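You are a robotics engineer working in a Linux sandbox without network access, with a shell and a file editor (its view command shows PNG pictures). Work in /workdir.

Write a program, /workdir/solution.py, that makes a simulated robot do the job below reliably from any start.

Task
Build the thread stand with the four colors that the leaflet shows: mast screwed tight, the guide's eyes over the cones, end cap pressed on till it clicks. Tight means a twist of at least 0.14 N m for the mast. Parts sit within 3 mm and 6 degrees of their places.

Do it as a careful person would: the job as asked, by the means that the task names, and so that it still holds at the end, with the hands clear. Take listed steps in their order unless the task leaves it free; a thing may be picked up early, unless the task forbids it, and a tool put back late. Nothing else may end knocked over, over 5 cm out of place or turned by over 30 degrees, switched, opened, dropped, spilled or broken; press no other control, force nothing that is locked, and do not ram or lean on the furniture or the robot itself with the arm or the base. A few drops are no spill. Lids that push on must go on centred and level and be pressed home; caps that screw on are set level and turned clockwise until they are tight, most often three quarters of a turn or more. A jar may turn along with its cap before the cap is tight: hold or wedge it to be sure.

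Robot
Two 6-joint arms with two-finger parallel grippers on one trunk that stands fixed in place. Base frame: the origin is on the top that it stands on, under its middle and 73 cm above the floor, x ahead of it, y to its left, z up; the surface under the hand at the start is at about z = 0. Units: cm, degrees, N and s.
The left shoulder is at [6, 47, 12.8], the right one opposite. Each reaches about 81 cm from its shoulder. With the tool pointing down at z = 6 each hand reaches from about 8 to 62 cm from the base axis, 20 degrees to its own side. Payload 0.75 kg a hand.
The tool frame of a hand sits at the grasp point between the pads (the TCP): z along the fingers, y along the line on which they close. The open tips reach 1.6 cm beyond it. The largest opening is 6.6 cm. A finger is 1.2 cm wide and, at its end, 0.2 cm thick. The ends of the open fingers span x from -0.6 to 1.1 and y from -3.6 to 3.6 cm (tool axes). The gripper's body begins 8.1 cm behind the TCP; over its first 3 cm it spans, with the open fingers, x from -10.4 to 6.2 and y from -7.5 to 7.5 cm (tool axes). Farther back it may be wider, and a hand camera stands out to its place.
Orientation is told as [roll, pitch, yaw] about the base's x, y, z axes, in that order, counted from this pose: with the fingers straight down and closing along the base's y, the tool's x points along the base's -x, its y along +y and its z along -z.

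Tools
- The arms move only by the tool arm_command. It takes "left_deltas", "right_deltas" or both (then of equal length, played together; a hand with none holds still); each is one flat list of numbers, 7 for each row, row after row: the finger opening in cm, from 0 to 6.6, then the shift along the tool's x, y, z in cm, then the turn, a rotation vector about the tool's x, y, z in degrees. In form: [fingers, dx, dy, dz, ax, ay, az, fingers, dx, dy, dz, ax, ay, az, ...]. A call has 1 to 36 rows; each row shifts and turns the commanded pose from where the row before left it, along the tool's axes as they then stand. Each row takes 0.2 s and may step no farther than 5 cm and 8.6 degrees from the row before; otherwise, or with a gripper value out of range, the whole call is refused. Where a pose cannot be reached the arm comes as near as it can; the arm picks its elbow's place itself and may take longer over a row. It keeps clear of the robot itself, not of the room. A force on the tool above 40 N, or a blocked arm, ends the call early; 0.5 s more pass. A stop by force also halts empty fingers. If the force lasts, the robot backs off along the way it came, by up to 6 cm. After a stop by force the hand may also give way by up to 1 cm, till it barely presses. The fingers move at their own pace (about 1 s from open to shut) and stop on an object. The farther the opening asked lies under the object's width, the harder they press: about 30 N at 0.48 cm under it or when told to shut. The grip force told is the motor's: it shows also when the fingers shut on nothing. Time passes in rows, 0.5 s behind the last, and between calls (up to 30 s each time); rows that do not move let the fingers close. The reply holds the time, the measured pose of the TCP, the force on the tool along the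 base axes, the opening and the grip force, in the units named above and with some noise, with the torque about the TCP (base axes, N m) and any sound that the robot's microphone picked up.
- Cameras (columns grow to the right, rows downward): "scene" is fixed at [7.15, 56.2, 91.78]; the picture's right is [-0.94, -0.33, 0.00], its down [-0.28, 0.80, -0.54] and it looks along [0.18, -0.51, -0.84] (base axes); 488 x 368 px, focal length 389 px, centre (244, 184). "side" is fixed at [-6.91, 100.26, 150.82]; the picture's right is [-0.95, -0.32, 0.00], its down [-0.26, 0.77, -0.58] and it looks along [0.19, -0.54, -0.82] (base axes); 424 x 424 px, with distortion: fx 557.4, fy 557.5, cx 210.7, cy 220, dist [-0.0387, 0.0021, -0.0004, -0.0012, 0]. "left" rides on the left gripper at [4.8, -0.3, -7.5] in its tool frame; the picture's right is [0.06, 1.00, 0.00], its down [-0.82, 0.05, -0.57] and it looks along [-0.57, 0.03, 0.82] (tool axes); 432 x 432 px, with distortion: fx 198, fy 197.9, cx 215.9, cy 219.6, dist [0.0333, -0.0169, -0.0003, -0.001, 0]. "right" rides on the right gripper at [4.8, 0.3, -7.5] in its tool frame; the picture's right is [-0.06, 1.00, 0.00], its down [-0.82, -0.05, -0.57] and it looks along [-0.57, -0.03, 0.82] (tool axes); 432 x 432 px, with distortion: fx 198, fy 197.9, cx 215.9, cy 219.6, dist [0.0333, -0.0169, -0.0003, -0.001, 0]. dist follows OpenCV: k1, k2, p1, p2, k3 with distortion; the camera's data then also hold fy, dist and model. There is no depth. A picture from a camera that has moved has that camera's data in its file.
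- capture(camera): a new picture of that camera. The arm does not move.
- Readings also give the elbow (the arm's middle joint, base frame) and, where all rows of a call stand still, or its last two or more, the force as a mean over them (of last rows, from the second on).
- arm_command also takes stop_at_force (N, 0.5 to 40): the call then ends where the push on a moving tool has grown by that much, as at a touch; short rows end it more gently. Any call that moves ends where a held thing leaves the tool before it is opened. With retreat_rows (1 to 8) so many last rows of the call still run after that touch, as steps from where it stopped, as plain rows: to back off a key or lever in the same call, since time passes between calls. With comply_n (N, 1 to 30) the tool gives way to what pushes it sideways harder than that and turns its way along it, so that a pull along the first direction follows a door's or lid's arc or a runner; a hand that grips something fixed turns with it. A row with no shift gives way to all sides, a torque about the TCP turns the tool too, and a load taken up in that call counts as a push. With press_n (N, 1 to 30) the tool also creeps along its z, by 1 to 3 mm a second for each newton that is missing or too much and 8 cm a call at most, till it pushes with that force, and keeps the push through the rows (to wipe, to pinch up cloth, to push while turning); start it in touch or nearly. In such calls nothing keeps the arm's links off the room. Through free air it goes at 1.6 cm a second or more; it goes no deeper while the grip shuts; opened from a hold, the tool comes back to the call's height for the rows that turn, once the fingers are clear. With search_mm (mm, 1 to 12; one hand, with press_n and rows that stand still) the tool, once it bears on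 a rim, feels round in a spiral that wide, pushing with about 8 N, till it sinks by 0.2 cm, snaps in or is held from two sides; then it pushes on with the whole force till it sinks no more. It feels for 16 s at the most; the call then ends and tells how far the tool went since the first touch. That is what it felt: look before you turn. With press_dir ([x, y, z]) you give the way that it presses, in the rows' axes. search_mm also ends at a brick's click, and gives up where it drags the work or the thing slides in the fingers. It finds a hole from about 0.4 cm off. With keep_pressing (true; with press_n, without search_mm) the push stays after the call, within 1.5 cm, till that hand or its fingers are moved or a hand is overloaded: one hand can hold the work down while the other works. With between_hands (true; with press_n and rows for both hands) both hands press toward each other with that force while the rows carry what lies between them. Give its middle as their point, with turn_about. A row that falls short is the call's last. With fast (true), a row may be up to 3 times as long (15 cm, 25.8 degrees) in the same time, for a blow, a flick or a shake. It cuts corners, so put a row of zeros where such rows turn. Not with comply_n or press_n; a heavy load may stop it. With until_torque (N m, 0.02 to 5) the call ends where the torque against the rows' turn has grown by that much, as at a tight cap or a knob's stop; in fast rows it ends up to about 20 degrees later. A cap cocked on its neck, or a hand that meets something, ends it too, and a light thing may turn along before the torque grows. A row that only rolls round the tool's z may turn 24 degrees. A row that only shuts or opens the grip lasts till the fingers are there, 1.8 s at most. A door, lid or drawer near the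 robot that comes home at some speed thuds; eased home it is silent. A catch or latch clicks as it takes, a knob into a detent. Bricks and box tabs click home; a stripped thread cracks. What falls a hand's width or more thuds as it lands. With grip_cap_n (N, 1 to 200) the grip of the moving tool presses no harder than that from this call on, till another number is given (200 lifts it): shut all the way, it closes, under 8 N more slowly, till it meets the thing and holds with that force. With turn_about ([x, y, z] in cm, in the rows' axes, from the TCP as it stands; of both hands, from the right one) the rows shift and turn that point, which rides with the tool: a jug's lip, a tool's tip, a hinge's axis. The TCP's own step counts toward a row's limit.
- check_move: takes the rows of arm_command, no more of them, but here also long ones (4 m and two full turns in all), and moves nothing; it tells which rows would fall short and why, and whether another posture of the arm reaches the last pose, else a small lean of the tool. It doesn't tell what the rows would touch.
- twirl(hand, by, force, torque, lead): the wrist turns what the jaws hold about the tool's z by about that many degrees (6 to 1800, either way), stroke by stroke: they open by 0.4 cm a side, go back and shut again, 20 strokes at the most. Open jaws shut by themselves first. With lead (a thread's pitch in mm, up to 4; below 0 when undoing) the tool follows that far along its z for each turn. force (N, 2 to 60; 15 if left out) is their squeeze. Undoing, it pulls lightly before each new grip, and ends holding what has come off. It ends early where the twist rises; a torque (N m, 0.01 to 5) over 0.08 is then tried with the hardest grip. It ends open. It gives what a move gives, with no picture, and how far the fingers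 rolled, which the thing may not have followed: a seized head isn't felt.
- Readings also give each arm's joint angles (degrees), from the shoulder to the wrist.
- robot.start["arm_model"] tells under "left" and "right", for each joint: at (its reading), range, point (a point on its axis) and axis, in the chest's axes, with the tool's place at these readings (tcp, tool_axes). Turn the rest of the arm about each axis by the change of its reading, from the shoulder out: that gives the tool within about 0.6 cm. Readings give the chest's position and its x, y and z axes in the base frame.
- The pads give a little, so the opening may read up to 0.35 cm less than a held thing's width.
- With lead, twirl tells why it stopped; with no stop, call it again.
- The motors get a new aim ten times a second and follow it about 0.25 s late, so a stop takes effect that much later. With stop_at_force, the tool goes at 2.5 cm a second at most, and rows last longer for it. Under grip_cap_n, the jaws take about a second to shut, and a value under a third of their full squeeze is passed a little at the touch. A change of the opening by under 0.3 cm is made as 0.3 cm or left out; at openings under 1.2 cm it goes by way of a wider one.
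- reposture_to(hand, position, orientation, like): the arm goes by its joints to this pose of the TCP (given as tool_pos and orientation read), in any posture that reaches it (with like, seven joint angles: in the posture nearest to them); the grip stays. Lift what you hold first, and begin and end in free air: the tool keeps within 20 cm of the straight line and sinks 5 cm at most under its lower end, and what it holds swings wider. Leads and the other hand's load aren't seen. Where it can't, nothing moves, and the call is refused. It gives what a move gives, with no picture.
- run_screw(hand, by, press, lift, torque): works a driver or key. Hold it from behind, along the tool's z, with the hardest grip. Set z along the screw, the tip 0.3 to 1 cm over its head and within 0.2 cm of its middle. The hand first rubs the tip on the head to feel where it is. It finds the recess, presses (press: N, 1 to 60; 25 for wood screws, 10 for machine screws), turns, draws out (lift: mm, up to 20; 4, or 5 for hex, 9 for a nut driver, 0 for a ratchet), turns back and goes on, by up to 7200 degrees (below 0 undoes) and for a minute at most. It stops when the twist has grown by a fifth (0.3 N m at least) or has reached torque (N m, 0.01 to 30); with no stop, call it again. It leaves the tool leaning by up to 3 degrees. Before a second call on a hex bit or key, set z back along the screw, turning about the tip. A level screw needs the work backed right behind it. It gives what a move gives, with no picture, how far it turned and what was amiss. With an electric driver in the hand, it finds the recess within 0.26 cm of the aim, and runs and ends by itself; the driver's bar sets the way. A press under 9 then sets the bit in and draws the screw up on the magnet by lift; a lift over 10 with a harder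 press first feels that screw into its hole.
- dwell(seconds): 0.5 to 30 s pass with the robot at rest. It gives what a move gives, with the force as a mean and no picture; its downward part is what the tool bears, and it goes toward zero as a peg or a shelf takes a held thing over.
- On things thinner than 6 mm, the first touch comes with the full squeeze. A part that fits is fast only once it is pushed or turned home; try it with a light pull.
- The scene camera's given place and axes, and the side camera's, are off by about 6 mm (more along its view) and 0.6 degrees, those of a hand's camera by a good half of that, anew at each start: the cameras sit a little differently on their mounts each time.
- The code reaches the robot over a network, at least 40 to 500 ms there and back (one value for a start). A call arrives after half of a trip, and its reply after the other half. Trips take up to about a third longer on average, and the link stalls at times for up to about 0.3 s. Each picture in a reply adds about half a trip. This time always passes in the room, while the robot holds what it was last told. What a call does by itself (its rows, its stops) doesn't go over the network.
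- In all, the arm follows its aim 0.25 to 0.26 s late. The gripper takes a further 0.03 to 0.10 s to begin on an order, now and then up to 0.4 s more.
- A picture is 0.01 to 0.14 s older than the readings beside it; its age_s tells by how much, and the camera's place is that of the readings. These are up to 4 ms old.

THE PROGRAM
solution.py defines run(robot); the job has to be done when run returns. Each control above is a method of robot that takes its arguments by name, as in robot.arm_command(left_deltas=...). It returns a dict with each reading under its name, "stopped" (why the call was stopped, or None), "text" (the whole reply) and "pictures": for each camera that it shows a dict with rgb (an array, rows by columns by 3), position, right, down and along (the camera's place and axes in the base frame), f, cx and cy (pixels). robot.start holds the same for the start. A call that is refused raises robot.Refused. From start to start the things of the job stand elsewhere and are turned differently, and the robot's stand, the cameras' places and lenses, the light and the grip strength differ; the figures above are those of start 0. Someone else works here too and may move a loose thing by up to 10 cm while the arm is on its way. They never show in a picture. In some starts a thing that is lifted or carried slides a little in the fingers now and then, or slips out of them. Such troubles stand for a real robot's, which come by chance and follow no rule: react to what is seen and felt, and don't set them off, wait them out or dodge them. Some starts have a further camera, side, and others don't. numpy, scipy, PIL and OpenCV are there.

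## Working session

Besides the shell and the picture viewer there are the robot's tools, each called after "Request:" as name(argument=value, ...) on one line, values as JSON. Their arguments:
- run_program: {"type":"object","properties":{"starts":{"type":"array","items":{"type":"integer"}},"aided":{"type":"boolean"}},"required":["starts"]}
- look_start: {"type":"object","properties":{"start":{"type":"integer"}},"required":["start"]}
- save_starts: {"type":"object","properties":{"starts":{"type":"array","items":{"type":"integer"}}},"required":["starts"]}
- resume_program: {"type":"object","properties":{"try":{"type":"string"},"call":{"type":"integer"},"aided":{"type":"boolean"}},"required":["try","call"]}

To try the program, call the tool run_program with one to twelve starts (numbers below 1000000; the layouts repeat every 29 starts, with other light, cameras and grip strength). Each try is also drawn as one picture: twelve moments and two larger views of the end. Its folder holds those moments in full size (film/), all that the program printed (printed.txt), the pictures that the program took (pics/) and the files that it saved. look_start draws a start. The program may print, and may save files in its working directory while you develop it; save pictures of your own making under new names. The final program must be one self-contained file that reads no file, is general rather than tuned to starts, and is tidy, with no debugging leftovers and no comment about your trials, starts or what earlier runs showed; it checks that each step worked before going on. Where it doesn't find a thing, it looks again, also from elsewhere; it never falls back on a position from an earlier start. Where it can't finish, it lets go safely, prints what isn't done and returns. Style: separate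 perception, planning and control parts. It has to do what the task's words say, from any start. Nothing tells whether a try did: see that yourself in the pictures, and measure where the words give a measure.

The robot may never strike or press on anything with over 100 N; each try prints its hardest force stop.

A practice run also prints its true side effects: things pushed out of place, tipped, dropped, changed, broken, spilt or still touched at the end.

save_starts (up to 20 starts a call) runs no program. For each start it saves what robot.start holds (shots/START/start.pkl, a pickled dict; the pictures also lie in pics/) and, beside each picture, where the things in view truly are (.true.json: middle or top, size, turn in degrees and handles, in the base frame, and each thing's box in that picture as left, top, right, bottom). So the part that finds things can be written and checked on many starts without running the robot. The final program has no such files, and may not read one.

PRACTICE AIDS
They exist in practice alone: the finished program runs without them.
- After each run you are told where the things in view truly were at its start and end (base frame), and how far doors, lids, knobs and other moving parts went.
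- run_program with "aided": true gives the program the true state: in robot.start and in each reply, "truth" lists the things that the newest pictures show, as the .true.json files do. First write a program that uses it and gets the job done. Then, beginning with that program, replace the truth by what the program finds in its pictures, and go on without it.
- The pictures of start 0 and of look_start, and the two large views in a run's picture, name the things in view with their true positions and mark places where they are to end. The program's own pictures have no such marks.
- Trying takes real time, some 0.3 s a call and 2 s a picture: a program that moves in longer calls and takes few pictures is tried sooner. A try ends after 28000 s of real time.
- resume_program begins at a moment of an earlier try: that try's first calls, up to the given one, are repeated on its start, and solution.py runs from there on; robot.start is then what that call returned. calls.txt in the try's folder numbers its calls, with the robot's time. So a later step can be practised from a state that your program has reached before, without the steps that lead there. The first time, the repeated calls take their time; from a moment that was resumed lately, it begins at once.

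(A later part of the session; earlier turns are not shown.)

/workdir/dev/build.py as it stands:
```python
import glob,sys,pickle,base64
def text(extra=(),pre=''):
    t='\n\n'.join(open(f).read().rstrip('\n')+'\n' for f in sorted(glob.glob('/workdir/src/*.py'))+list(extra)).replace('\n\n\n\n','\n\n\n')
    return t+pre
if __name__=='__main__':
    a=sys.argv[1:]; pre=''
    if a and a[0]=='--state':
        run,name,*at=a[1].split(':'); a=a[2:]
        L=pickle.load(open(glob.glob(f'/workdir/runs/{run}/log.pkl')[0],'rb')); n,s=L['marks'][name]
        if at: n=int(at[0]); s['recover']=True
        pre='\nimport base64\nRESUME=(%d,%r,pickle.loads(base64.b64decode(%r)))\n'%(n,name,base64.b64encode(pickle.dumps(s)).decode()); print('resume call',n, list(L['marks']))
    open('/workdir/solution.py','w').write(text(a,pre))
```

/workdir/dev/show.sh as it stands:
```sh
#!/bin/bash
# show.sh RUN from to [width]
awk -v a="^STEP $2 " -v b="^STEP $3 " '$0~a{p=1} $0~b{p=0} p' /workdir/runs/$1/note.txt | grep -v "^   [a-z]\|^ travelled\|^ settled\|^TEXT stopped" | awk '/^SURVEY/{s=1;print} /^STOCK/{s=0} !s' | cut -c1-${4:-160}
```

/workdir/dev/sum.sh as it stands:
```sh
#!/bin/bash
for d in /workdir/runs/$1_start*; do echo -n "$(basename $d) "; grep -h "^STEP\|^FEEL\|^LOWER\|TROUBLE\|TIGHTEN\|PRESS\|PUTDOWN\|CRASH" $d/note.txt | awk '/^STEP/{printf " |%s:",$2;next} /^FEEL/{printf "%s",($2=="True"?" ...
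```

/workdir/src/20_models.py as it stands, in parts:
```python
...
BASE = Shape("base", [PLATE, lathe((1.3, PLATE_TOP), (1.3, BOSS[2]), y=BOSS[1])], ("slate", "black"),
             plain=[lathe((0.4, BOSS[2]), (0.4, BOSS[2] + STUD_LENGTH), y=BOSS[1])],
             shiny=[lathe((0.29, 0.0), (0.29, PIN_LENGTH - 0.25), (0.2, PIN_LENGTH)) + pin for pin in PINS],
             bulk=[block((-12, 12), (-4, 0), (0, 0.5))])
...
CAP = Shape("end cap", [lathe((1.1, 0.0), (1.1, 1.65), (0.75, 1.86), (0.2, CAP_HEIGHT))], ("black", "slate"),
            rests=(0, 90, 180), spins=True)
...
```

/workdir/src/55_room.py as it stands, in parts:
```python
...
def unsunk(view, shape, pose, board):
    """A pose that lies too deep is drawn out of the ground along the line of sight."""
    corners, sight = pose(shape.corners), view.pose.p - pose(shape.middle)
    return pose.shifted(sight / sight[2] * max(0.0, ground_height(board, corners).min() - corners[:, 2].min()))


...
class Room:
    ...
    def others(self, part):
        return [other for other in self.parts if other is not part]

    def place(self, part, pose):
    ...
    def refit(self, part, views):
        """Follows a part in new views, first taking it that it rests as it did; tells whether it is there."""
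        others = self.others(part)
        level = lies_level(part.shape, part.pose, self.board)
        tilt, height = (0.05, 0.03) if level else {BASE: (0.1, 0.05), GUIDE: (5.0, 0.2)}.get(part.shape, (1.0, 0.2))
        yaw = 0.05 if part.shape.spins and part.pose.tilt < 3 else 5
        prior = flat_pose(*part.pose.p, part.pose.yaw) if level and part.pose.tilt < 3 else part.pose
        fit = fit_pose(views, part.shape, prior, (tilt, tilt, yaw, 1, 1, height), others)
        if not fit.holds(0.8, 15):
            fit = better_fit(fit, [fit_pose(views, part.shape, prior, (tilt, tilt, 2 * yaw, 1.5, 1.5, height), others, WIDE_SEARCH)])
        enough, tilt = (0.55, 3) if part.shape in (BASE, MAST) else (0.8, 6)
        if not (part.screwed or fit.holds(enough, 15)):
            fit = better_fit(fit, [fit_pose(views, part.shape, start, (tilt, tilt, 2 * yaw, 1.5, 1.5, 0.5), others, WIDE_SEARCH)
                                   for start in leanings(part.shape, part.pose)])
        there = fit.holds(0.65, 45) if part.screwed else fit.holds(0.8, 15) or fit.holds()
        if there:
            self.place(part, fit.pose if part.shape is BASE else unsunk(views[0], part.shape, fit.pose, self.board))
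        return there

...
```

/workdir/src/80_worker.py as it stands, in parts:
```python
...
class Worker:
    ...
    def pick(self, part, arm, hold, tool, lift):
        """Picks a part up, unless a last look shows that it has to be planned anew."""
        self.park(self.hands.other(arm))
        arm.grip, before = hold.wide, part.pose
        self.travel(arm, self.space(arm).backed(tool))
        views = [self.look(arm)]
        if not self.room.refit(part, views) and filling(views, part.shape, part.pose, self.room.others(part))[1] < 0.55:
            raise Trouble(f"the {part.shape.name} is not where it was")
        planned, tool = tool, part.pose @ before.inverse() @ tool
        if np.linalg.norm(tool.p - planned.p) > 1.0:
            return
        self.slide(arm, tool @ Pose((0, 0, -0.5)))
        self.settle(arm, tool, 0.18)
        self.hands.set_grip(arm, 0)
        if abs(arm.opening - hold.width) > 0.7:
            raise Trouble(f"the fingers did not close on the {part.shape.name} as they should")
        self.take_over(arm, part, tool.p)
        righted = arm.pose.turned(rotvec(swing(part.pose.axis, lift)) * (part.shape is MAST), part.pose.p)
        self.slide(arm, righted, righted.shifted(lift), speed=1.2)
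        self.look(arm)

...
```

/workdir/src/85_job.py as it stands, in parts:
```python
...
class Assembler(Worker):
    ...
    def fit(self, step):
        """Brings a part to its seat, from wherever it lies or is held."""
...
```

```bash
cd /workdir && python3 - <<'E'
p='src/80_worker.py'; s=open(p).read()
s=s.replace("self.room.others(part))[1] < 0.55:","self.room.others(part))[1] < 0.45:")
open(p,'w').write(s)
p='src/55_room.py'; s=open(p).read()
s=s.replace("self.place(part, fit.pose if part.shape is BASE else unsunk(views[0], part.shape, fit.pose, self.board))","self.place(part, unsunk(views[0], CAP, fit.pose, self.board) if part.shape is CAP else fit.pose)")
s=s.replace('''"""A pose that lies too deep is drawn out of the ground along the line of sight."""''','''"""A small thing's distance shows poorly: a pose that lies too deep is drawn up along the line of sight."""''')
open(p,'w').write(s)
E
python3 dev/build.py dev/rec.py && python3 -c "import solution"
```

```text
(no output)
```

Request:
run_program(starts=[103,110,113,114,115,116,117,118,119,120,121,122])

```text
start 103: the program ran to its end; ended at 790 s after 496 calls; force stops 0; side effects: none; picture: runs/039_start103/film.png
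truly, at the start (base frame, cm): cone stand base middle [29.8, 2.0, 4.8], turned -90.0 degrees; cone holder middle [26.0, 24.0, 3.0], turned -90.0 degrees; cone holder middle [43.3, 37.5, 3.0], turned -154.0 degrees; cone holder middle [34.8, 24.0, 3.0], turned -90.0 degrees; cone holder middle [35.5, 43.9, 3.0], turned -9.0 degrees; blue thread cone middle [38.7, -38.3, 6.1], turned -72.0 degrees; white thread cone middle [26.0, -19.5, 6.1], turned -90.0 degrees; black thread cone middle [38.4, -29.2, 6.1], turned -139.0 degrees; beige thread cone middle [35.0, -19.5, 6.1], turned -90.0 degrees; thread guide middle [43.2, 2.0, 1.6], turned -90.0 degrees; mast middle [27.0, 41.8, 13.8], turned -90.0 degrees; end cap middle [43.1, 48.7, 1.1], turned -168.0 degrees; red thread cone middle [26.0, -28.5, 6.1], turned -90.0 degrees; green work board middle [34.5, 2.0, 0.5], turned -90.0 degrees; leaflet middle [62.8, 17.3, 13.3], turned -88.0 degrees; peg block middle [27.0, 41.8, 2.5], turned -90.0 degrees
truly, at the end (base frame, cm): cone stand base middle [29.8, 2.0, 4.8], turned -90.0 degrees; cone holder middle [27.4, -1.7, 4.6], turned 179.0 degrees; cone holder middle [27.3, 13.3, 4.6], turned 168.0 degrees; cone holder middle [27.3, 5.8, 4.6], turned -99.0 degrees; cone holder middle [27.3, -9.2, 4.6], turned 50.0 degrees; blue thread cone middle [27.3, 13.4, 8.1], turned -37.0 degrees; white thread cone middle [27.3, 5.8, 8.1], turned -78.0 degrees; black thread cone middle [27.3, -1.8, 8.1], turned -97.0 degrees; beige thread cone middle [27.4, -9.1, 8.1], turned -83.0 degrees; thread guide middle [30.6, 2.0, 24.4], turned -90.0 degrees; mast middle [33.5, 2.0, 15.0], turned -133.0 degrees; end cap middle [33.5, 2.0, 26.1], turned 101.0 degrees; red thread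 cone middle [26.0, -28.5, 6.1], turned -90.0 degrees; peg block middle [27.0, 41.8, 2.5], turned -90.0 degrees
The leaflet shows: blue, white, black, beige
cone holder: a cone holder is no longer where it was
The thread stand is built.

start 110: the program ran to its end; ended at 685 s after 416 calls; force stops 0; side effects: none; picture: runs/039_start110/film.png
truly, at the start (base frame, cm): cone stand base middle [23.2, 13.8, 4.8], turned 92.0 degrees; cone holder middle [46.6, 40.0, 3.0], turned -82.0 degrees; cone holder middle [26.7, 42.3, 3.0], turned -90.0 degrees; cone holder middle [34.2, 7.7, 3.0], turned 111.0 degrees; cone holder middle [43.1, 50.6, 3.0], turned 76.0 degrees; blue thread cone middle [36.4, -27.6, 6.1], turned 59.0 degrees; white thread cone middle [26.2, -10.0, 6.1], turned -90.0 degrees; black thread cone middle [42.4, -13.9, 6.1], turned -176.0 degrees; beige thread cone middle [35.2, -10.0, 6.1], turned -90.0 degrees; thread guide middle [43.6, 11.4, 1.6], turned -90.0 degrees; mast middle [27.7, 51.3, 13.8], turned -90.0 degrees; end cap middle [36.5, 56.4, 1.9], turned 156.0 degrees; green work board middle [34.9, 11.5, 0.5], turned -90.0 degrees; red thread cone middle [26.2, -19.0, 6.1], turned -90.0 degrees; leaflet middle [62.2, 15.8, 13.3], turned -93.0 degrees; peg block middle [27.7, 51.3, 2.5], turned -90.0 degrees
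truly, at the end (base frame, cm): cone stand base middle [23.2, 13.7, 4.8], turned 92.0 degrees; cone holder middle [25.8, 10.0, 4.6], turned -176.0 degrees; cone holder middle [25.3, 25.0, 4.6], turned 177.0 degrees; cone holder middle [25.6, 17.6, 4.6], turned 88.0 degrees; cone holder middle [26.2, 2.6, 4.6], turned 32.0 degrees; blue thread cone middle [26.1, 2.7, 8.1], turned 44.0 degrees; white thread cone middle [25.9, 9.9, 8.1], turned -108.0 degrees; black thread cone middle [25.6, 17.7, 8.1], turned -165.0 degrees; beige thread cone middle [25.3, 24.9, 8.1], turned -80.0 degrees; thread guide middle [22.3, 13.7, 24.4], turned 91.0 degrees; mast middle [19.5, 13.6, 15.0], turned -178.0 degrees; end cap middle [19.5, 13.6, 26.1], turned 131.0 degrees; red thread cone middle [26.2, -19.0, 6.1], turned -90.0 degrees; peg block middle [27.8, 51.3, 2.5], turned -90.0 degrees; green work board middle [34.9, 11.5, 0.5], turned -90.0 degrees
The leaflet shows: blue, white, black, beige
The thread stand is built.

start 113: the program ran to its end; ended at 659 s after 440 calls; force stops 0; side effects: none; picture: runs/039_start113/film.png
truly, at the start (base frame, cm): cone stand base middle [23.7, 8.7, 4.7], turned 115.0 degrees; cone holder middle [26.0, 29.0, 3.0], turned -90.0 degrees; cone holder middle [26.0, 37.8, 3.0], turned -90.0 degrees; cone holder middle [34.8, 29.0, 3.0], turned -90.0 degrees; cone holder middle [40.9, 44.6, 3.0], turned -7.0 degrees; blue thread cone middle [44.2, -18.8, 6.1], turned 20.0 degrees; white thread cone middle [26.0, -14.5, 6.1], turned -90.0 degrees; black thread cone middle [34.6, -32.8, 6.1], turned -46.0 degrees; beige thread cone middle [35.0, -14.5, 6.1], turned -90.0 degrees; thread guide middle [43.2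, 7.0, 1.6], turned -90.0 degrees; mast middle [27.0, 46.8, 13.8], turned -90.0 degrees; end cap middle [45.6, 34.6, 1.9], turned 115.0 degrees; red thread cone middle [26.0, -23.5, 6.1], turned -90.0 degrees; peg block middle [27.0, 46.8, 2.5], turned -90.0 degrees; green work board middle [34.5, 7.0, 0.5], turned -90.0 degrees; leaflet middle [61.8, 21.7, 13.3], turned -87.0 degrees
truly, at the end (base frame, cm): cone stand base middle [23.6, 8.7, 4.7], turned 115.0 degrees; cone holder middle [24.3, 13.2, 4.6], turned -92.0 degrees; cone holder middle [21.1, 19.9, 4.5], turned 169.0 degrees; cone holder middle [30.6, -0.5, 4.7], turned -95.0 degrees; cone holder middle [27.4, 6.4, 4.6], turned -61.0 degrees; blue thread cone middle [30.3, -0.5, 8.2], turned 61.0 degrees; white thread cone middle [27.4, 6.4, 8.2], turned -67.0 degrees; black thread cone middle [24.1, 13.1, 8.1], turned -47.0 degrees; beige thread cone middle [20.9, 19.7, 8.1], turned -148.0 degrees; thread guide middle [21.8, 8.1, 24.2], turned 116.0 degrees; mast middle [19.8, 7.0, 14.7], turned -149.0 degrees; end cap middle [19.2, 6.8, 25.9], turned 37.0 degrees; red thread cone middle [26.0, -23.5, 6.1], turned -90.0 degrees; peg block middle [27.0, 46.8, 2.5], turned -90.0 degrees; green work board middle [34.5, 7.0, 0.5], turned -90.0 degrees
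The leaflet shows: blue, white, black, beige
The thread stand is built.

start 114: the program ran to its end; ended at 769 s after 440 calls; force stops 0; side effects: none; picture: runs/039_start114/film.png
truly, at the start (base frame, cm): cone stand base middle [29.8, 2.0, 4.8], turned -90.0 degrees; cone holder middle [26.0, 24.0, 3.0], turned -90.0 degrees; cone holder middle [26.0, 32.8, 3.0], turned -90.0 degrees; cone holder middle [34.8, 24.0, 3.0], turned -90.0 degrees; cone holder middle [41.1, 33.4, 3.0], turned -58.0 degrees; blue thread cone middle [32.7, -38.4, 6.1], turned -156.0 degrees; white thread cone middle [26.0, -19.5, 6.1], turned -90.0 degrees; black thread cone middle [45.5, -22.0, 6.1], turned -169.0 degrees; beige thread cone middle [35.0, -19.5, 6.1], turned -90.0 degrees; thread guide middle [43.2, 2.0, 1.6], turned -90.0 degrees; mast middle [27.0, 41.8, 13.8], turned -90.0 degrees; end cap middle [21.1, 18.3, 1.9], turned -45.0 degrees; red thread cone middle [26.0, -28.5, 6.1], turned -90.0 degrees; green work board middle [34.5, 2.0, 0.5], turned -90.0 degrees; peg block middle [27.0, 41.8, 2.5], turned -90.0 degrees; leaflet middle [62.1, 21.6, 13.3], turned -93.0 degrees
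truly, at the end (base frame, cm): cone stand base middle [29.8, 2.0, 4.8], turned -90.0 degrees; cone holder middle [27.3, -1.7, 4.6], turned -113.0 degrees; cone holder middle [27.4, -9.3, 4.6], turned -172.0 degrees; cone holder middle [27.3, 13.3, 4.6], turned -97.0 degrees; cone holder middle [27.3, 5.8, 4.6], turned -106.0 degrees; blue thread cone middle [27.4, 13.4, 8.1], turned -119.0 degrees; white thread cone middle [27.4, 5.8, 8.1], turned -76.0 degrees; black thread cone middle [27.3, -1.6, 8.1], turned -138.0 degrees; beige thread cone middle [27.2, -9.2, 8.1], turned -69.0 degrees; thread guide middle [30.6, 2.0, 24.4], turned -91.0 degrees; mast middle [33.5, 2.0, 15.0], turned -126.0 degrees; end cap middle [33.5, 2.0, 26.1], turned -24.0 degrees; red thread cone middle [26.0, -28.5, 6.1], turned -90.0 degrees; peg block middle [27.0, 41.8, 2.5], turned -90.0 degrees
The leaflet shows: blue, white, black, beige
The thread stand is built.

start 115: the program ran to its end; ended at 1138 s after 693 calls; force stops 0; side effects: none; picture: runs/039_start115/film.png
truly, at the start (base frame, cm): cone stand base middle [29.8, 2.0, 4.8], turned -90.0 degrees; cone holder middle [43.4, 36.1, 3.0], turned 151.0 degrees; cone holder middle [44.5, 26.9, 3.0], turned 18.0 degrees; cone holder middle [34.8, 24.0, 3.0], turned -90.0 degrees; cone holder middle [35.2, 39.7, 3.0], turned -168.0 degrees; blue thread cone middle [35.0, -28.5, 6.1], turned -90.0 degrees; white thread cone middle [43.2, -25.5, 6.1], turned 67.0 degrees; black thread cone middle [38.6, -37.6, 6.1], turned 7.0 degrees; beige thread cone middle [35.0, -19.5, 6.1], turned -90.0 degrees; thread guide middle [43.2, 2.0, 1.6], turned -90.0 degrees; mast middle [27.0, 41.8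, 13.8], turned -90.0 degrees; end cap middle [24.0, 50.3, 1.0], turned 131.0 degrees; red thread cone middle [26.0, -28.5, 6.1], turned -90.0 degrees; green work board middle [34.5, 2.0, 0.5], turned -90.0 degrees; leaflet middle [60.0, 18.5, 13.3], turned -89.0 degrees; peg block middle [27.0, 41.8, 2.5], turned -90.0 degrees
truly, at the end (base frame, cm): cone stand base middle [29.8, 2.0, 4.8], turned -90.0 degrees; cone holder middle [27.3, 5.8, 4.6], turned 142.0 degrees; cone holder middle [27.3, -1.7, 4.6], turned 9.0 degrees; cone holder middle [27.3, 13.3, 4.6], turned -103.0 degrees; cone holder middle [27.3, -9.2, 4.6], turned -88.0 degrees; blue thread cone middle [27.2, 13.4, 8.1], turned -93.0 degrees; white thread cone middle [27.3, 5.8, 8.1], turned 86.0 degrees; black thread cone middle [27.4, -1.6, 8.1], turned 54.0 degrees; beige thread cone middle [27.3, -9.1, 8.1], turned -75.0 degrees; thread guide middle [30.6, 2.0, 24.4], turned -90.0 degrees; mast middle [33.5, 2.0, 15.0], turned -142.0 degrees; end cap middle [33.5, 2.0, 26.1], turned 131.0 degrees; red thread cone middle [26.0, -28.5, 6.1], turned -90.0 degrees; peg block middle [27.0, 41.8, 2.5], turned -90.0 degrees
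The leaflet shows: blue, white, black, beige
end cap: the fingers did not close on the end cap as they should
end cap: the fingers did not close on the end cap as they should
end cap: the fingers did not close on the end cap as they should
end cap: the fingers did not close on the end cap as they should
The thread stand is built.

start 116: the program ran to its end; ended at 696 s after 417 calls; force stops 0; side effects: none; picture: runs/039_start116/film.png
truly, at the start (base frame, cm): cone stand base middle [20.6, 3.9, 4.6], turned 110.0 degrees; cone holder middle [42.8, 38.9, 3.0], turned 33.0 degrees; cone holder middle [26.0, 32.8, 3.0], turned -90.0 degrees; cone holder middle [34.8, 24.0, 3.0], turned -90.0 degrees; cone holder middle [34.8, 32.8, 3.0], turned -90.0 degrees; blue thread cone middle [35.3, -37.1, 6.1], turned -91.0 degrees; white thread cone middle [26.0, -19.5, 6.1], turned -90.0 degrees; black thread cone middle [26.0, -37.5, 6.1], turned -90.0 degrees; beige thread cone middle [35.0, -19.5, 6.1], turned -90.0 degrees; thread guide middle [43.2, 2.0, 1.6], turned -90.0 degrees; mast middle [27.0, 41.8, 13.8], turned -90.0 degrees; end cap middle [33.7, 43.9, 1.9], turned 61.0 degrees; green work board middle [34.5, 2.0, 0.5], turned -90.0 degrees; red thread cone middle [26.0, -28.5, 6.1], turned -90.0 degrees; peg block middle [27.0, 41.8, 2.5], turned -90.0 degrees; leaflet middle [60.9, 11.4, 13.3], turned -86.0 degrees
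truly, at the end (base frame, cm): cone stand base middle [20.1, 3.7, 4.4], turned 112.0 degrees; cone holder middle [23.8, 1.2, 4.5], turned -23.0 degrees; cone holder middle [18.2, 15.1, 4.0], turned 166.0 degrees; cone holder middle [26.5, -5.7, 4.8], turned -148.0 degrees; cone holder middle [21.0, 8.2, 4.3], turned -137.0 degrees; blue thread cone middle [26.1, -5.7, 8.3], turned -35.0 degrees; white thread cone middle [23.5, 1.1, 8.1], turned -53.0 degrees; black thread cone middle [20.6, 8.2, 7.8], turned -46.0 degrees; beige thread cone middle [17.8, 15.0, 7.5], turned -34.0 degrees; thread guide middle [17.5, 3.3, 23.9], turned 110.0 degrees; mast middle [15.7, 2.4, 14.2], turned -157.0 degrees; end cap middle [14.7, 2.4, 25.4], turned -46.0 degrees; red thread cone middle [26.0, -28.5, 6.1], turned -90.0 degrees; peg block middle [27.0, 41.8, 2.5], turned -90.0 degrees
The leaflet shows: blue, white, black, beige
The thread stand is built.

start 117: the program ran to its end; ended at 973 s after 499 calls; force stops 0; side effects: none; picture: runs/039_start117/film.png
truly, at the start (base frame, cm): cone stand base middle [24.8, 3.9, 4.8], turned 70.0 degrees; cone holder middle [26.0, 24.0, 3.0], turned -90.0 degrees; cone holder middle [42.5, 42.6, 3.0], turned 160.0 degrees; cone holder middle [34.8, 24.0, 3.0], turned -90.0 degrees; cone holder middle [40.5, 33.9, 3.0], turned 105.0 degrees; blue thread cone middle [35.4, -34.8, 6.1], turned -42.0 degrees; white thread cone middle [44.3, -29.5, 6.1], turned 8.0 degrees; black thread cone middle [26.0, -37.5, 6.1], turned -90.0 degrees; beige thread cone middle [35.0, -19.5, 6.1], turned -90.0 degrees; thread guide middle [43.5, -10.1, 1.6], turned -90.0 degrees; mast middle [27.0, 41.8, 13.8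], turned -90.0 degrees; end cap middle [47.0, 26.6, 1.9], turned 23.0 degrees; green work board middle [34.5, 2.0, 0.5], turned -90.0 degrees; red thread cone middle [26.0, -28.5, 6.1], turned -90.0 degrees; leaflet middle [60.8, 16.5, 13.3], turned -87.0 degrees; peg block middle [27.0, 41.8, 2.5], turned -90.0 degrees
truly, at the end (base frame, cm): cone stand base middle [24.8, 3.9, 4.8], turned 70.0 degrees; cone holder middle [28.5, 6.6, 4.6], turned -103.0 degrees; cone holder middle [31.1, 13.5, 4.6], turned 122.0 degrees; cone holder middle [23.3, -7.5, 4.6], turned -119.0 degrees; cone holder middle [25.9, -0.5, 4.6], turned 54.0 degrees; blue thread cone middle [23.4, -7.5, 8.1], turned 5.0 degrees; white thread cone middle [26.0, -0.4, 8.1], turned 64.0 degrees; black thread cone middle [28.6, 6.7, 8.1], turned -55.0 degrees; beige thread cone middle [31.2, 13.4, 8.1], turned 50.0 degrees; thread guide middle [24.0, 4.1, 24.4], turned 70.0 degrees; mast middle [21.4, 5.1, 15.0], turned -149.0 degrees; end cap middle [21.4, 5.1, 26.1], turned 174.0 degrees; red thread cone middle [26.0, -28.5, 6.1], turned -90.0 degrees; peg block middle [27.0, 41.8, 2.5], turned -90.0 degrees
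The leaflet shows: blue, white, black, beige
mast: stopped in row 19 (left hand): the held thing left the tool; the commanded pose is now the measured one
The thread stand is built.

start 118: the program ran to its end; ended at 632 s after 424 calls; force stops 0; side effects: none; picture: runs/039_start118/film.png
truly, at the start (base frame, cm): cone stand base middle [23.3, 13.2, 4.6], turned -57.0 degrees; cone holder middle [26.0, 34.0, 3.0], turned -90.0 degrees; cone holder middle [44.1, 43.4, 3.0], turned 152.0 degrees; cone holder middle [34.8, 34.0, 3.0], turned -90.0 degrees; cone holder middle [42.3, 34.8, 3.0], turned 28.0 degrees; blue thread cone middle [35.0, -18.5, 6.1], turned -90.0 degrees; white thread cone middle [44.7, -14.9, 6.1], turned 150.0 degrees; black thread cone middle [36.6, -27.1, 6.1], turned -130.0 degrees; beige thread cone middle [35.0, -9.5, 6.1], turned -90.0 degrees; thread guide middle [44.4, 15.5, 1.6], turned 90.0 degrees; mast middle [27.0, 51.8, 13.8], turned -90.0 degrees; end cap middle [44.4, 52.0, 1.9], turned 60.0 degrees; red thread cone middle [26.0, -18.5, 6.1], turned -90.0 degrees; green work board middle [34.5, 12.0, 0.5], turned -90.0 degrees; peg block middle [27.0, 51.8, 2.5], turned -90.0 degrees; leaflet middle [60.6, 19.6, 13.3], turned -89.0 degrees
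truly, at the end (base frame, cm): cone stand base middle [23.3, 13.1, 4.6], turned -57.0 degrees; cone holder middle [19.2, 15.0, 4.2], turned -124.0 degrees; cone holder middle [27.3, 2.4, 4.6], turned 48.0 degrees; cone holder middle [15.1, 21.2, 3.9], turned -137.0 degrees; cone holder middle [23.3, 8.7, 4.4], turned -41.0 degrees; blue thread cone middle [15.0, 21.2, 7.5], turned 51.0 degrees; white thread cone middle [19.0, 15.1, 7.7], turned -171.0 degrees; black thread cone middle [23.1, 8.7, 7.9], turned -67.0 degrees; beige thread cone middle [27.0, 2.5, 8.2], turned -54.0 degrees; thread guide middle [22.8, 13.7, 24.2], turned -58.0 degrees; mast middle [25.8, 15.2, 15.0], turned -166.0 degrees; end cap middle [25.1, 15.2, 26.1], turned -29.0 degrees; red thread cone middle [26.0, -18.5, 6.1], turned -90.0 degrees; peg block middle [27.0, 51.8, 2.5], turned -90.0 degrees; green work board middle [34.5, 12.0, 0.5], turned -90.0 degrees
The leaflet shows: blue, white, black, beige
The thread stand is built.

start 119: the program ran to its end; ended at 1088 s after 652 calls; force stops 0; side effects: none; picture: runs/039_start119/film.png
truly, at the start (base frame, cm): cone stand base middle [26.2, -3.4, 4.8], turned -113.0 degrees; cone holder middle [26.0, 19.0, 3.0], turned -90.0 degrees; cone holder middle [43.2, 32.2, 3.0], turned -110.0 degrees; cone holder middle [34.8, 19.0, 3.0], turned -90.0 degrees; cone holder middle [43.6, 24.0, 3.0], turned 112.0 degrees; blue thread cone middle [41.0, -34.3, 6.1], turned -14.0 degrees; white thread cone middle [26.0, -24.5, 6.1], turned -90.0 degrees; black thread cone middle [33.6, -55.9, 2.2], turned -172.0 degrees; beige thread cone middle [35.0, -24.5, 6.1], turned -90.0 degrees; thread guide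 middle [43.2, -3.0, 1.6], turned -90.0 degrees; mast middle [27.0, 36.8, 13.8], turned -90.0 degrees; end cap middle [40.2, 40.1, 1.9], turned 90.0 degrees; red thread cone middle [26.0, -33.5, 6.1], turned -90.0 degrees; green work board middle [34.5, -3.0, 0.5], turned -90.0 degrees; leaflet middle [60.6, 7.0, 13.3], turned -90.0 degrees; peg block middle [27.0, 36.8, 2.5], turned -90.0 degrees
truly, at the end (base frame, cm): cone stand base middle [26.8, -3.4, 4.8], turned -111.0 degrees; cone holder middle [25.8, 0.9, 4.6], turned -104.0 degrees; cone holder middle [20.4, -13.0, 4.6], turned -96.0 degrees; cone holder middle [28.5, 8.0, 4.6], turned -93.0 degrees; cone holder middle [23.1, -6.1, 4.6], turned 74.0 degrees; blue thread cone middle [28.5, 7.9, 8.1], turned 47.0 degrees; white thread cone middle [25.8, 0.9, 8.1], turned -79.0 degrees; black thread cone middle [23.2, -6.2, 8.1], turned -145.0 degrees; beige thread cone middle [20.2, -13.0, 8.1], turned -60.0 degrees; thread guide middle [27.6, -3.7, 24.4], turned -112.0 degrees; mast middle [30.2, -4.7, 15.0], turned -121.0 degrees; end cap middle [30.2, -4.7, 26.1], turned 23.0 degrees; red thread cone middle [26.0, -33.5, 6.1], turned -90.0 degrees; peg block middle [27.0, 36.8, 2.5], turned -90.0 degrees
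The leaflet shows: blue, white, black, beige
cone holder: stopped in row 6 (left hand): the held thing left the tool; the commanded pose is now the measured one
cone holder: stopped in row 1 (left hand): the held thing left the tool; the commanded pose is now the measured one
mast: the base is not where it was
mast: the base is not where it was
mast: the base is not where it was
mast: stopped in row 5 (left hand): the held thing left the tool; the commanded pose is now the measured one
thread guide: stopped in row 6 (right hand): the held thing left the tool; the commanded pose is now the measured one
The thread stand is built.

start 120: the program ran to its end; ended at 1068 s after 600 calls; force stops 0; side effects: none; picture: runs/039_start120/film.png
truly, at the start (base frame, cm): cone stand base middle [25.8, 1.4, 4.8], turned -76.0 degrees; cone holder middle [26.0, 24.0, 3.0], turned -90.0 degrees; cone holder middle [26.0, 32.8, 3.0], turned -90.0 degrees; cone holder middle [34.8, 24.0, 3.0], turned -90.0 degrees; cone holder middle [37.6, 43.9, 3.0], turned 85.0 degrees; blue thread cone middle [39.9, -35.3, 6.1], turned 146.0 degrees; white thread cone middle [26.0, -19.5, 6.1], turned -90.0 degrees; black thread cone middle [30.9, -39.8, 6.1], turned 17.0 degrees; beige thread cone middle [35.0, -19.5, 6.1], turned -90.0 degrees; thread guide middle [43.2, 2.0, 1.6], turned -90.0 degrees; mast middle [27.0, 41.8, 13.8], turned -90.0 degrees; end cap middle [42.9, 28.4, 1.9], turned -132.0 degrees; red thread cone middle [26.0, -28.5, 6.1], turned -90.0 degrees; green work board middle [34.5, 2.0, 0.5], turned -90.0 degrees; leaflet middle [63.5, 5.0, 13.3], turned -90.0 degrees; peg block middle [27.0, 41.8, 2.5], turned -90.0 degrees
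truly, at the end (base frame, cm): cone stand base middle [25.8, 1.4, 4.8], turned -76.0 degrees; cone holder middle [22.5, 4.5, 4.6], turned -114.0 degrees; cone holder middle [24.3, -2.7, 4.6], turned -159.0 degrees; cone holder middle [20.6, 11.8, 4.6], turned -114.0 degrees; cone holder middle [26.1, -10.1, 4.6], turned 65.0 degrees; blue thread cone middle [20.7, 11.9, 8.1], turned -72.0 degrees; white thread cone middle [22.4, 4.6, 8.1], turned -73.0 degrees; black thread cone middle [24.3, -2.6, 8.1], turned 72.0 degrees; beige thread cone middle [26.2, -10.0, 8.1], turned -57.0 degrees; thread guide middle [26.6, 1.6, 24.4], turned -76.0 degrees; mast middle [29.4, 2.3, 15.0], turned -149.0 degrees; end cap middle [29.4, 2.3, 26.1], turned 175.0 degrees; red thread cone middle [26.0, -28.5, 6.1], turned -90.0 degrees; peg block middle [27.0, 41.8, 2.5], turned -90.0 degrees
The leaflet shows: blue, white, black, beige
mast: stopped in row 6 (left hand): the held thing left the tool; the commanded pose is now the measured one
end cap: the fingers did not close on the end cap as they should
The thread stand is built.

start 121: the program ran to its end; ended at 791 s after 493 calls; force stops 0; side effects: none; picture: runs/039_start121/film.png
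truly, at the start (base frame, cm): cone stand base middle [27.3, 2.3, 4.8], turned 92.0 degrees; cone holder middle [36.2, 44.4, 3.0], turned 6.0 degrees; cone holder middle [26.0, 32.8, 3.0], turned -90.0 degrees; cone holder middle [34.8, 24.0, 3.0], turned -90.0 degrees; cone holder middle [44.2, 26.0, 3.0], turned -127.0 degrees; blue thread cone middle [43.2, -24.9, 6.1], turned 41.0 degrees; white thread cone middle [26.0, -19.5, 6.1], turned -90.0 degrees; black thread cone middle [37.8, -38.8, 6.1], turned 123.0 degrees; beige thread cone middle [35.0, -19.5, 6.1], turned -90.0 degrees; thread guide middle [43.2, 2.0, 1.6], turned -90.0 degrees; mast middle [27.0, 41.8, 13.8], turned -90.0 degrees; end cap middle [43.9, 39.5, 1.9], turned -49.0 degrees; green work board middle [34.5, 2.0, 0.5], turned -90.0 degrees; red thread cone middle [26.0, -28.5, 6.1], turned -90.0 degrees; peg block middle [27.0, 41.8, 2.5], turned -90.0 degrees; leaflet middle [62.6, 5.2, 13.3], turned -89.0 degrees
truly, at the end (base frame, cm): cone stand base middle [27.3, 2.3, 4.8], turned 91.0 degrees; cone holder middle [29.5, 13.6, 4.6], turned 66.0 degrees; cone holder middle [29.7, 6.1, 4.6], turned -96.0 degrees; cone holder middle [30.1, -8.9, 4.6], turned -111.0 degrees; cone holder middle [29.9, -1.4, 4.6], turned -179.0 degrees; blue thread cone middle [30.1, -8.8, 8.1], turned 90.0 degrees; white thread cone middle [29.9, -1.4, 8.1], turned -73.0 degrees; black thread cone middle [29.8, 6.0, 8.1], turned 172.0 degrees; beige thread cone middle [29.5, 13.7, 8.1], turned -17.0 degrees; thread guide middle [26.4, 2.2, 24.4], turned 90.0 degrees; mast middle [23.6, 2.2, 15.0], turned 176.0 degrees; end cap middle [23.6, 2.2, 26.1], turned -82.0 degrees; red thread cone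 middle [26.0, -28.5, 6.1], turned -90.0 degrees; peg block middle [27.0, 41.8, 2.5], turned -90.0 degrees
The leaflet shows: blue, white, black, beige
The thread stand is built.

start 122: the program ran to its end; ended at 824 s after 478 calls; force stops 0; side effects: none; picture: runs/039_start122/film.png
truly, at the start (base frame, cm): cone stand base middle [22.4, 1.9, 4.6], turned -123.0 degrees; cone holder middle [26.0, 24.0, 3.0], turned -90.0 degrees; cone holder middle [39.6, 40.5, 3.0], turned 20.0 degrees; cone holder middle [34.8, 24.0, 3.0], turned -90.0 degrees; cone holder middle [43.0, 29.9, 3.0], turned -169.0 degrees; blue thread cone middle [39.3, -34.9, 6.1], turned 34.0 degrees; white thread cone middle [26.0, -19.5, 6.1], turned -90.0 degrees; black thread cone middle [33.9, -51.5, 2.2], turned -151.0 degrees; beige thread cone middle [35.0, -19.5, 6.1], turned -90.0 degrees; thread guide middle [43.2, 2.0, 1.6], turned -90.0 degrees; mast middle [27.0, 41.8, 13.8], turned -90.0 degrees; end cap middle [35.0, 32.3, 1.9], turned 79.0 degrees; red thread cone middle [26.0, -28.5, 6.1], turned -90.0 degrees; green work board middle [34.5, 2.0, 0.5], turned -90.0 degrees; leaflet middle [59.7, 10.7, 13.3], turned -90.0 degrees; peg block middle [27.0, 41.8, 2.5], turned -90.0 degrees
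truly, at the end (base frame, cm): cone stand base middle [22.3, 1.9, 4.6], turned -123.0 degrees; cone holder middle [22.3, 6.4, 4.4], turned -121.0 degrees; cone holder middle [14.2, -6.1, 3.8], turned -68.0 degrees; cone holder middle [26.3, 12.7, 4.6], turned -123.0 degrees; cone holder middle [18.2, 0.1, 4.1], turned 157.0 degrees; blue thread cone middle [26.0, 12.7, 8.2], turned 113.0 degrees; white thread cone middle [22.0, 6.6, 7.9], turned 25.0 degrees; black thread cone middle [17.9, 0.2, 7.6], turned 145.0 degrees; beige thread cone middle [13.9, -6.0, 7.4], turned -58.0 degrees; thread guide middle [21.8, 1.5, 24.2], turned -122.0 degrees; mast middle [24.8, -0.1, 15.0], turned -149.0 degrees; end cap middle [24.1, -0.1, 26.1], turned -28.0 degrees; red thread cone middle [26.0, -28.5, 6.1], turned -90.0 degrees; peg block middle [27.0, 41.8, 2.5], turned -90.0 degrees
The leaflet shows: blue, white, black, beige
The thread stand is built.
```

```bash
cd /workdir; dev/sum.sh 039 | grep -v TROUBLE; dev/show.sh 039_start115 10 11 190 | grep -v "^  #" | head -50
```

```text
039_start103  |0:!+ |1:+ |2:+ |3:+ |4:+ |5:+ |6:+ |7:+ |8:+TT |9:>+ |10:>-+-PT CALLS 496 MB 275 cpu 67.09
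039_start110  |0:+ |1:+ |2:+ |3:+ |4:+ |5:+ |6:>+ |7:+ |8:+TT |9:+ |10:+-PT CALLS 416 MB 267 cpu 58.0
039_start113  |0:+ |1:+ |2:+ |3:+ |4:+ |5:+ |6:+ |7:>+ |8:---+TT |9:+ |10:+-PT CALLS 440 MB 269 cpu 59.16
039_start114  |0:+ |1:+ |2:+ |3:+ |4:+ |5:+ |6:+ |7:+ |8:--+TT |9:>+ |10:+-PT CALLS 440 MB 266 cpu 57.3
039_start115  |0:+ |1:+ |2:+ |3:+ |4:+ |5:-+ |6:+ |7:+ |8:------+TT |9:>+ |10:!!!!+-PT CALLS 693 MB 267 cpu 80.29
039_start116  |0:+ |1:+ |2:+ |3:+ |4:+ |5:+ |6:+ |7:>+ |8:+TT |9:-+ |10:+-PT CALLS 417 MB 265 cpu 52.89
039_start117  |0:+ |1:+ |2:+ |3:+ |4:+ |5:+ |6:+ |7:>+ |8:--+!TT |9:>+ |10:+-PT CALLS 499 MB 268 cpu 75.64
039_start118  |0:+ |1:+ |2:+ |3:-+ |4:>+ |5:+ |6:+ |7:+ |8:+TT |9:+ |10:+-PT CALLS 424 MB 267 cpu 52.47
039_start119  |0:+ |1:!+ |2:-+ |3:!+ |4:+ |5:+ |6:>+ |7:+ |8:!-!!!TT |9:!>+ |10:>+-PT CALLS 652 MB 267 cpu 95.6
039_start120  |0:+ |1:+ |2:+ |3:+ |4:-+ |5:+ |6:+ |7:+ |8:!>--------+TT |9:>+ |10:!+-PT CALLS 600 MB 268 cpu 69.49
039_start121  |0:+L+ |1:+ |2:+ |3:+ |4:+ |5:+ |6:+ |7:>+ |8:----+TT |9:>+ |10:+-PT CALLS 493 MB 267 cpu 77.44
039_start122  |0:+ |1:+ |2:+ |3:+L+ |4:+ |5:+ |6:>+ |7:+ |8:----+TT |9:+ |10:+-PT CALLS 478 MB 267 cpu 64.85
STEP 10 end cap MB 267
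INSPECTED p[23.36 50.42 -0.01] t0.0/179 y0.0
PICK end cap left lean 20 p[23.36 50.42 -0.01] t0.0/179 y0.0 q [ -35.  -21.  158.   30.   43. -103.]
 refit end cap v102 1 p[23.28 50.45  0.01] t0.4/150 y0.0 moved [-0.08  0.03  0.02] 0.76/35 0.98/44 
TROUBLE the fingers did not close on the end cap as they should ['persist', 'do', 'fit', 'outer', 'pick']
SURVEY 0
STOCK 15 board [33.87  2.23  0.04] 
INSPECTED p[23.37 50.44 -0.01] t0.0/-171 y-0.0
PICK end cap left lean 20 p[23.37 50.44 -0.01] t0.0/-171 y-0.0 q [ -35.  -20.  157.   29.   44. -107.]
 refit end cap v122 1 p[23.35 50.42  0.  ] t0.0/131 y0.0 moved [-0.03 -0.02  0.01] 0.93/43 
TROUBLE the fingers did not close on the end cap as they should ['persist', 'do', 'fit', 'outer', 'pick']
SURVEY 1
STOCK 15 board [33.88  2.23  0.04] 
INSPECTED p[23.36 50.43 -0.01] t0.0/-170 y-0.0
PICK end cap left lean 20 p[23.36 50.43 -0.01] t0.0/-170 y-0.0 q [ -35.  -20.  158.   29.   44. -107.]
 refit end cap v142 1 p[23.35 50.42  0.  ] t0.0/145 y-0.0 moved [-0.01 -0.01  0.01] 0.91/42 
TROUBLE the fingers did not close on the end cap as they should ['persist', 'do', 'fit', 'outer', 'pick']
SURVEY 2
STOCK 15 board [33.88  2.22  0.03] 
INSPECTED p[23.37 50.43 -0.01] t0.0/-28 y-0.0
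PICK end cap left lean 20 p[23.37 50.43 -0.01] t0.0/-28 y-0.0 q [ -34.  -22.  159.   30.   42. -100.]
 refit end cap v162 1 p[23.37 50.43  0.  ] t0.0/140 y-0.0 moved [ 0.01 -0.    0.01] 0.96/44 
TROUBLE the fingers did not close on the end cap as they should ['persist', 'do', 'fit', 'outer', 'pick']
SURVEY 3
STOCK 15 board [33.89  2.22  0.03] 
INSPECTED p[23.4  50.45 -0.02] t0.0/-172 y-0.0
PICK end cap left lean 20 p[23.4  50.45 -0.02] t0.0/-172 y-0.0 q [ -35.  -19.  157.   29.   44. -108.]
 refit end cap v182 1 p[23.36 50.43  0.  ] t0.0/151 y0.0 moved [-0.03 -0.02  0.02] 0.98/45 
 load v183 slid [-0.   -0.03  0.08] turned [-0.02 -0.58 -0.02] 0.95/36   g2.10
INSERT left q [59. 20. 55. -1. 85.  7.]
 load v184 slid [-0.05 -0.01  0.15] turned [ 0.03 -0.3  -0.01] 0.97/36   g2.10
 refit base v184 1 p[29.23  2.27  0.89] t0.0/90 y-90.0 moved [-0.    0.07  0.  ] 0.96/66 
 refit thread guide v184 1 p[32.95  2.17 23.83] t5.2/-177 y-89.6 moved [-0.07 -0.06  0.06] 0.99/280 
FEEL True off [-0.    0.02] h [ 1.11  0.58  0.44  0.21  0.08 -0.07 -0.08 -0.15 -0.32 -0.32 -1.13] side [0.06 0.14 0.08 0.05 0.15 0.01 0.01 0.01 0.02 0.02 0.09] Fz -1.7
 load v185 slid [0.01 0.   0.  ] turned [-0.01 -0.81 -0.01] 0.97/37   g2.10
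 load v186 slid [0.04 0.02 0.  ] turned [-0.01 -0.49 -0.08] 0.97/37   g2.10
LOWER True [ 0.13 -0.08  0.  ] F [  7.2 -11.9   6.2]
 refit end cap v187 1 p[32.95  2.06 25.04] t0.2/-171 y-1.1 moved [ 0.12 -0.1  -0.19] 0.98/43 
 refit base v187 1 p[29.22  2.2   0.89] t0.0/-120 y-90.1 moved [-0.   -0.07  0.  ] 0.97/86 
SEATED end cap p[ 0.14 -0.02  0.  ] t0.2/-81 y88.9
DOME
 refit end cap v188 1 p[32.95  2.04 24.96] t0.3/-167 y-1.1 moved [-0.   -0.03 -0.08] 0.98/44 
FEEL False off [ 0.01 -0.06] h [1.02 0.63 0.4  0.22 0.19 0.16 0.16 0.16 0.15] side [0.12 0.03 0.15 0.08 0.03 0.02 0.07 0.06 0.04] Fz 9.5
TEXT heard: snap
PRESS True
ALIGN
 refit base v189 1 p[29.21  2.21  0.89] t0.0/83 y-89.8 moved [-0.02  0.01  0.  ] 0.98/106 
 refit thread guide v189 1 p[32.84  2.13 23.83] t1.6/165 y-89.6 moved [-0.09  0.01 -0.  ] 0.98/194 
ALIGNED p[ 0.09  3.64 22.94] t1.6/-105 y0.2
CALLS 693 MB 267 cpu 80.29
```

```bash
cd /workdir && dev/show.sh 039_start119 8 9 190 | grep -v "^  #" | head -90
```

```text
STEP 8 mast MB 267
PICK mast left lean 22 p[27.77 36.51  2.51] t0.3/21 y-0.8 q [ 26. -37. 126.  -1.  69.   2.]
 refit mast v107 1 p[27.73 36.56  2.51] t0.2/-36 y-0.8 moved [-0.04  0.06  0.01] 0.93/152 
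 load v108 slid [-0.07 -0.17 -0.02] turned [-0.55  0.32  0.21] 0.99/74 WIDE  g2.50
INSERT left q [66. 33. 43. -3. 83.  9.]
 blind v109 g2.50
TROUBLE the base is not where it was ['do', 'fit', 'outer', 'insert', 'aim']
 blind v110 g2.50
SURVEY 0
STOCK 14 board [34.7  -3.37 -0.75] 
INSERT left q [65. 33. 43. -1. 83.  4.]
 blind v119 g2.50
 load v120 slid [-0.03  0.   -0.06] turned [ 0.18 -0.35 -0.06] 0.93/69 WIDE  g2.50
 refit base v120 1 p[26.44 -3.68  0.89] t0.0/-154 y-114.2 moved [0.01 0.   0.05] 0.99/155 
FEEL False off [0.03 0.03] h [0.88 0.66 0.22 0.21 0.12 0.02 0.16 0.03 0.04 0.06 0.05] side [0.03 0.02 0.2  0.19 0.29 0.29 0.22 0.05 0.09 0.09 0.12] Fz -1.5
 blind v121 g2.50
TROUBLE the base is not where it was ['do', 'fit', 'outer', 'insert', 'aim']
 blind v122 g2.50
SURVEY 1
STOCK 14 board [34.7  -3.36 -0.74] 
INSERT left q [66. 33. 42. -2. 84.  7.]
 blind v131 g2.50
TROUBLE the base is not where it was ['do', 'fit', 'outer', 'insert', 'aim']
 blind v132 g2.50
SURVEY 2
STOCK 14 board [34.69 -3.36 -0.74] 
INSERT left q [65. 33. 42.  2. 84. -4.]
 blind v141 g2.50
TROUBLE stopped in row 5 (left hand): the held thing left the tool; the commanded pose is now the measured one ['insert', 'aim', 'slide', 'follow', 'send']
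SURVEY 3
STOCK 15 board [34.71 -3.36 -0.76] 
SEATED mast p[ 0.09 -0.09 -0.02] t0.3/-134 y-0.0
SCREW
 refit base v158 1 p[27.02 -3.69  0.85] t0.0/-155 y-111.6 moved [-0.04 -0.01 -0.  ] 0.97/83 
 refit mast v158 1 p[30.41 -5.07  4.13] t0.2/97 y-111.6 moved [ 0.02  0.06 -0.04] 0.87/141 
TIGHTEN True right [ 0.15 -0.01  0.28] lean 0.49
 refit base v159 1 p[27.01 -3.72  0.85] t0.0/-149 y-111.7 moved [-0.01 -0.03 -0.  ] 0.99/101 
 refit mast v159 1 p[30.46 -4.95  3.55] t0.6/-145 y-111.7 moved [-0.04  0.15 -0.1 ] 0.76/94 0.76/94 
```

```bash
cd /workdir && dev/show.sh 039_start115 10 11 190 | grep -A7 "^ refit end cap v\(102\|122\|182\)" | cut -c1-170; grep -A9 "^ refit end cap v\(122\|182\)" runs/039_start115/note.txt | grep settled
```

```text
 refit end cap v102 1 p[23.28 50.45  0.01] t0.4/150 y0.0 moved [-0.08  0.03  0.02] 0.76/35 0.98/44 
  #457 768.2s  l n5 [22.93, 51.95, 5.67] [1.5, -21.3, -46.2] F[0.4, 1.0, 3.1] T[-0.06, 0.07, -0.04] g4.20/0 
  #458 769.2s  l n4 [22.92, 51.93, 5.66] [1.5, -21.3, -46.1] F[1.0, 1.0, 2.6] T[-0.03, 0.07, -0.07] g4.20/0 
  #459 770.2s  l n4 [22.91, 51.92, 5.64] [1.5, -21.3, -46.1] F[0.1, 0.5, 2.1] T[-0.04, 0.07, -0.06] g4.20/0 
  #460 771.2s  l n4 [22.89, 51.91, 5.63] [1.4, -21.3, -46.1] F[0.4, 0.1, 2.0] T[-0.05, 0.03, -0.06] g4.20/0 
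  #461 772.3s  l n4 [22.89, 51.92, 5.59] [1.4, -21.3, -46.1] F[-0.6, 0.0, 1.9] T[-0.04, 0.09, -0.08] g4.20/0 
  #462 774.0s  l n2 [22.85, 51.94, 5.53] [1.4, -21.2, -46.1] F[1.8, 1.9, 0.7] T[-0.13, 0.09, -0.07] g0.00/21 
TROUBLE the fingers did not close on the end cap as they should ['persist', 'do', 'fit', 'outer', 'pick']
--
 refit end cap v122 1 p[23.35 50.42  0.  ] t0.0/131 y0.0 moved [-0.03 -0.02  0.01] 0.93/43 
  #503 842.7s  l n5 [23.19, 51.88, 5.05] [1.5, -21.2, -50.5] F[0.4, 0.4, 3.6] T[-0.12, 0.11, -0.11] g4.20/0 
  #504 843.8s  l n3 [23.14, 51.84, 4.96] [1.5, -21.2, -50.5] F[0.5, 0.3, 3.0] T[-0.05, 0.08, -0.06] g4.20/0 
  #505 844.7s  l n3 [23.12, 51.83, 4.94] [1.5, -21.2, -50.5] F[1.1, 0.5, 2.7] T[-0.06, 0.1, -0.05] g4.20/0 
  #506 845.7s  l n3 [23.11, 51.81, 4.93] [1.4, -21.2, -50.5] F[0.5, 1.2, 2.3] T[-0.05, 0.1, -0.08] g4.20/0 
  #507 846.7s  l n3 [23.1, 51.8, 4.92] [1.4, -21.2, -50.5] F[-0.5, 1.3, 2.9] T[-0.02, 0.07, -0.09] g4.20/0 
  #508 848.4s  l n2 [23.09, 51.76, 4.91] [1.4, -21.2, -50.6] F[1.3, 3.1, 1.3] T[-0.12, 0.11, -0.03] g0.00/21 
TROUBLE the fingers did not close on the end cap as they should ['persist', 'do', 'fit', 'outer', 'pick']
--
 refit end cap v182 1 p[23.36 50.43  0.  ] t0.0/151 y0.0 moved [-0.03 -0.02  0.02] 0.98/45 
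  #641 1067.7s  l n5 [23.62, 51.2, 2.69] [0.8, -21.2, -50.6] F[0.8, 1.5, 2.7] T[-0.13, 0.09, -0.06] g4.17/0 
  #642 1068.6s  l n2 [23.61, 51.17, 2.67] [0.8, -21.1, -50.7] F[0.2, 1.4, 2.3] T[-0.19, 0.06, -0.05] g4.17/0 
  #643 1069.7s  l n2 [23.59, 51.16, 2.66] [0.8, -21.1, -50.7] F[0.6, 1.3, 2.6] T[-0.15, 0.07, -0.04] g4.17/0 
  #644 1070.8s  l n2 [23.58, 51.15, 2.65] [0.8, -21.1, -50.7] F[-0.8, 1.6, 1.8] T[-0.12, 0.04, -0.04] g4.17/0 
  #645 1071.8s  l n2 [23.55, 51.14, 2.65] [0.7, -21.1, -50.7] F[-0.1, 0.1, 3.0] T[-0.14, 0.06, -0.02] g4.17/0 
  #646 1073.4s  l n2 [23.52, 51.08, 2.58] [0.5, -21.1, -50.6] F[1.9, 0.8, 1.0] T[0.08, -0.09, 0.02] g2.10/27 
  #647 1075.4s  l n6 [23.6, 50.99, 6.87] [1.4, -21.1, -51.3] F[0.6, 0.7, -4.0] T[0.09, -0.11, 0.09] g2.10/27 
 settled 4 [-0.75  0.78  2.69]
 settled 4 [-0.29  0.07  0.47]
```

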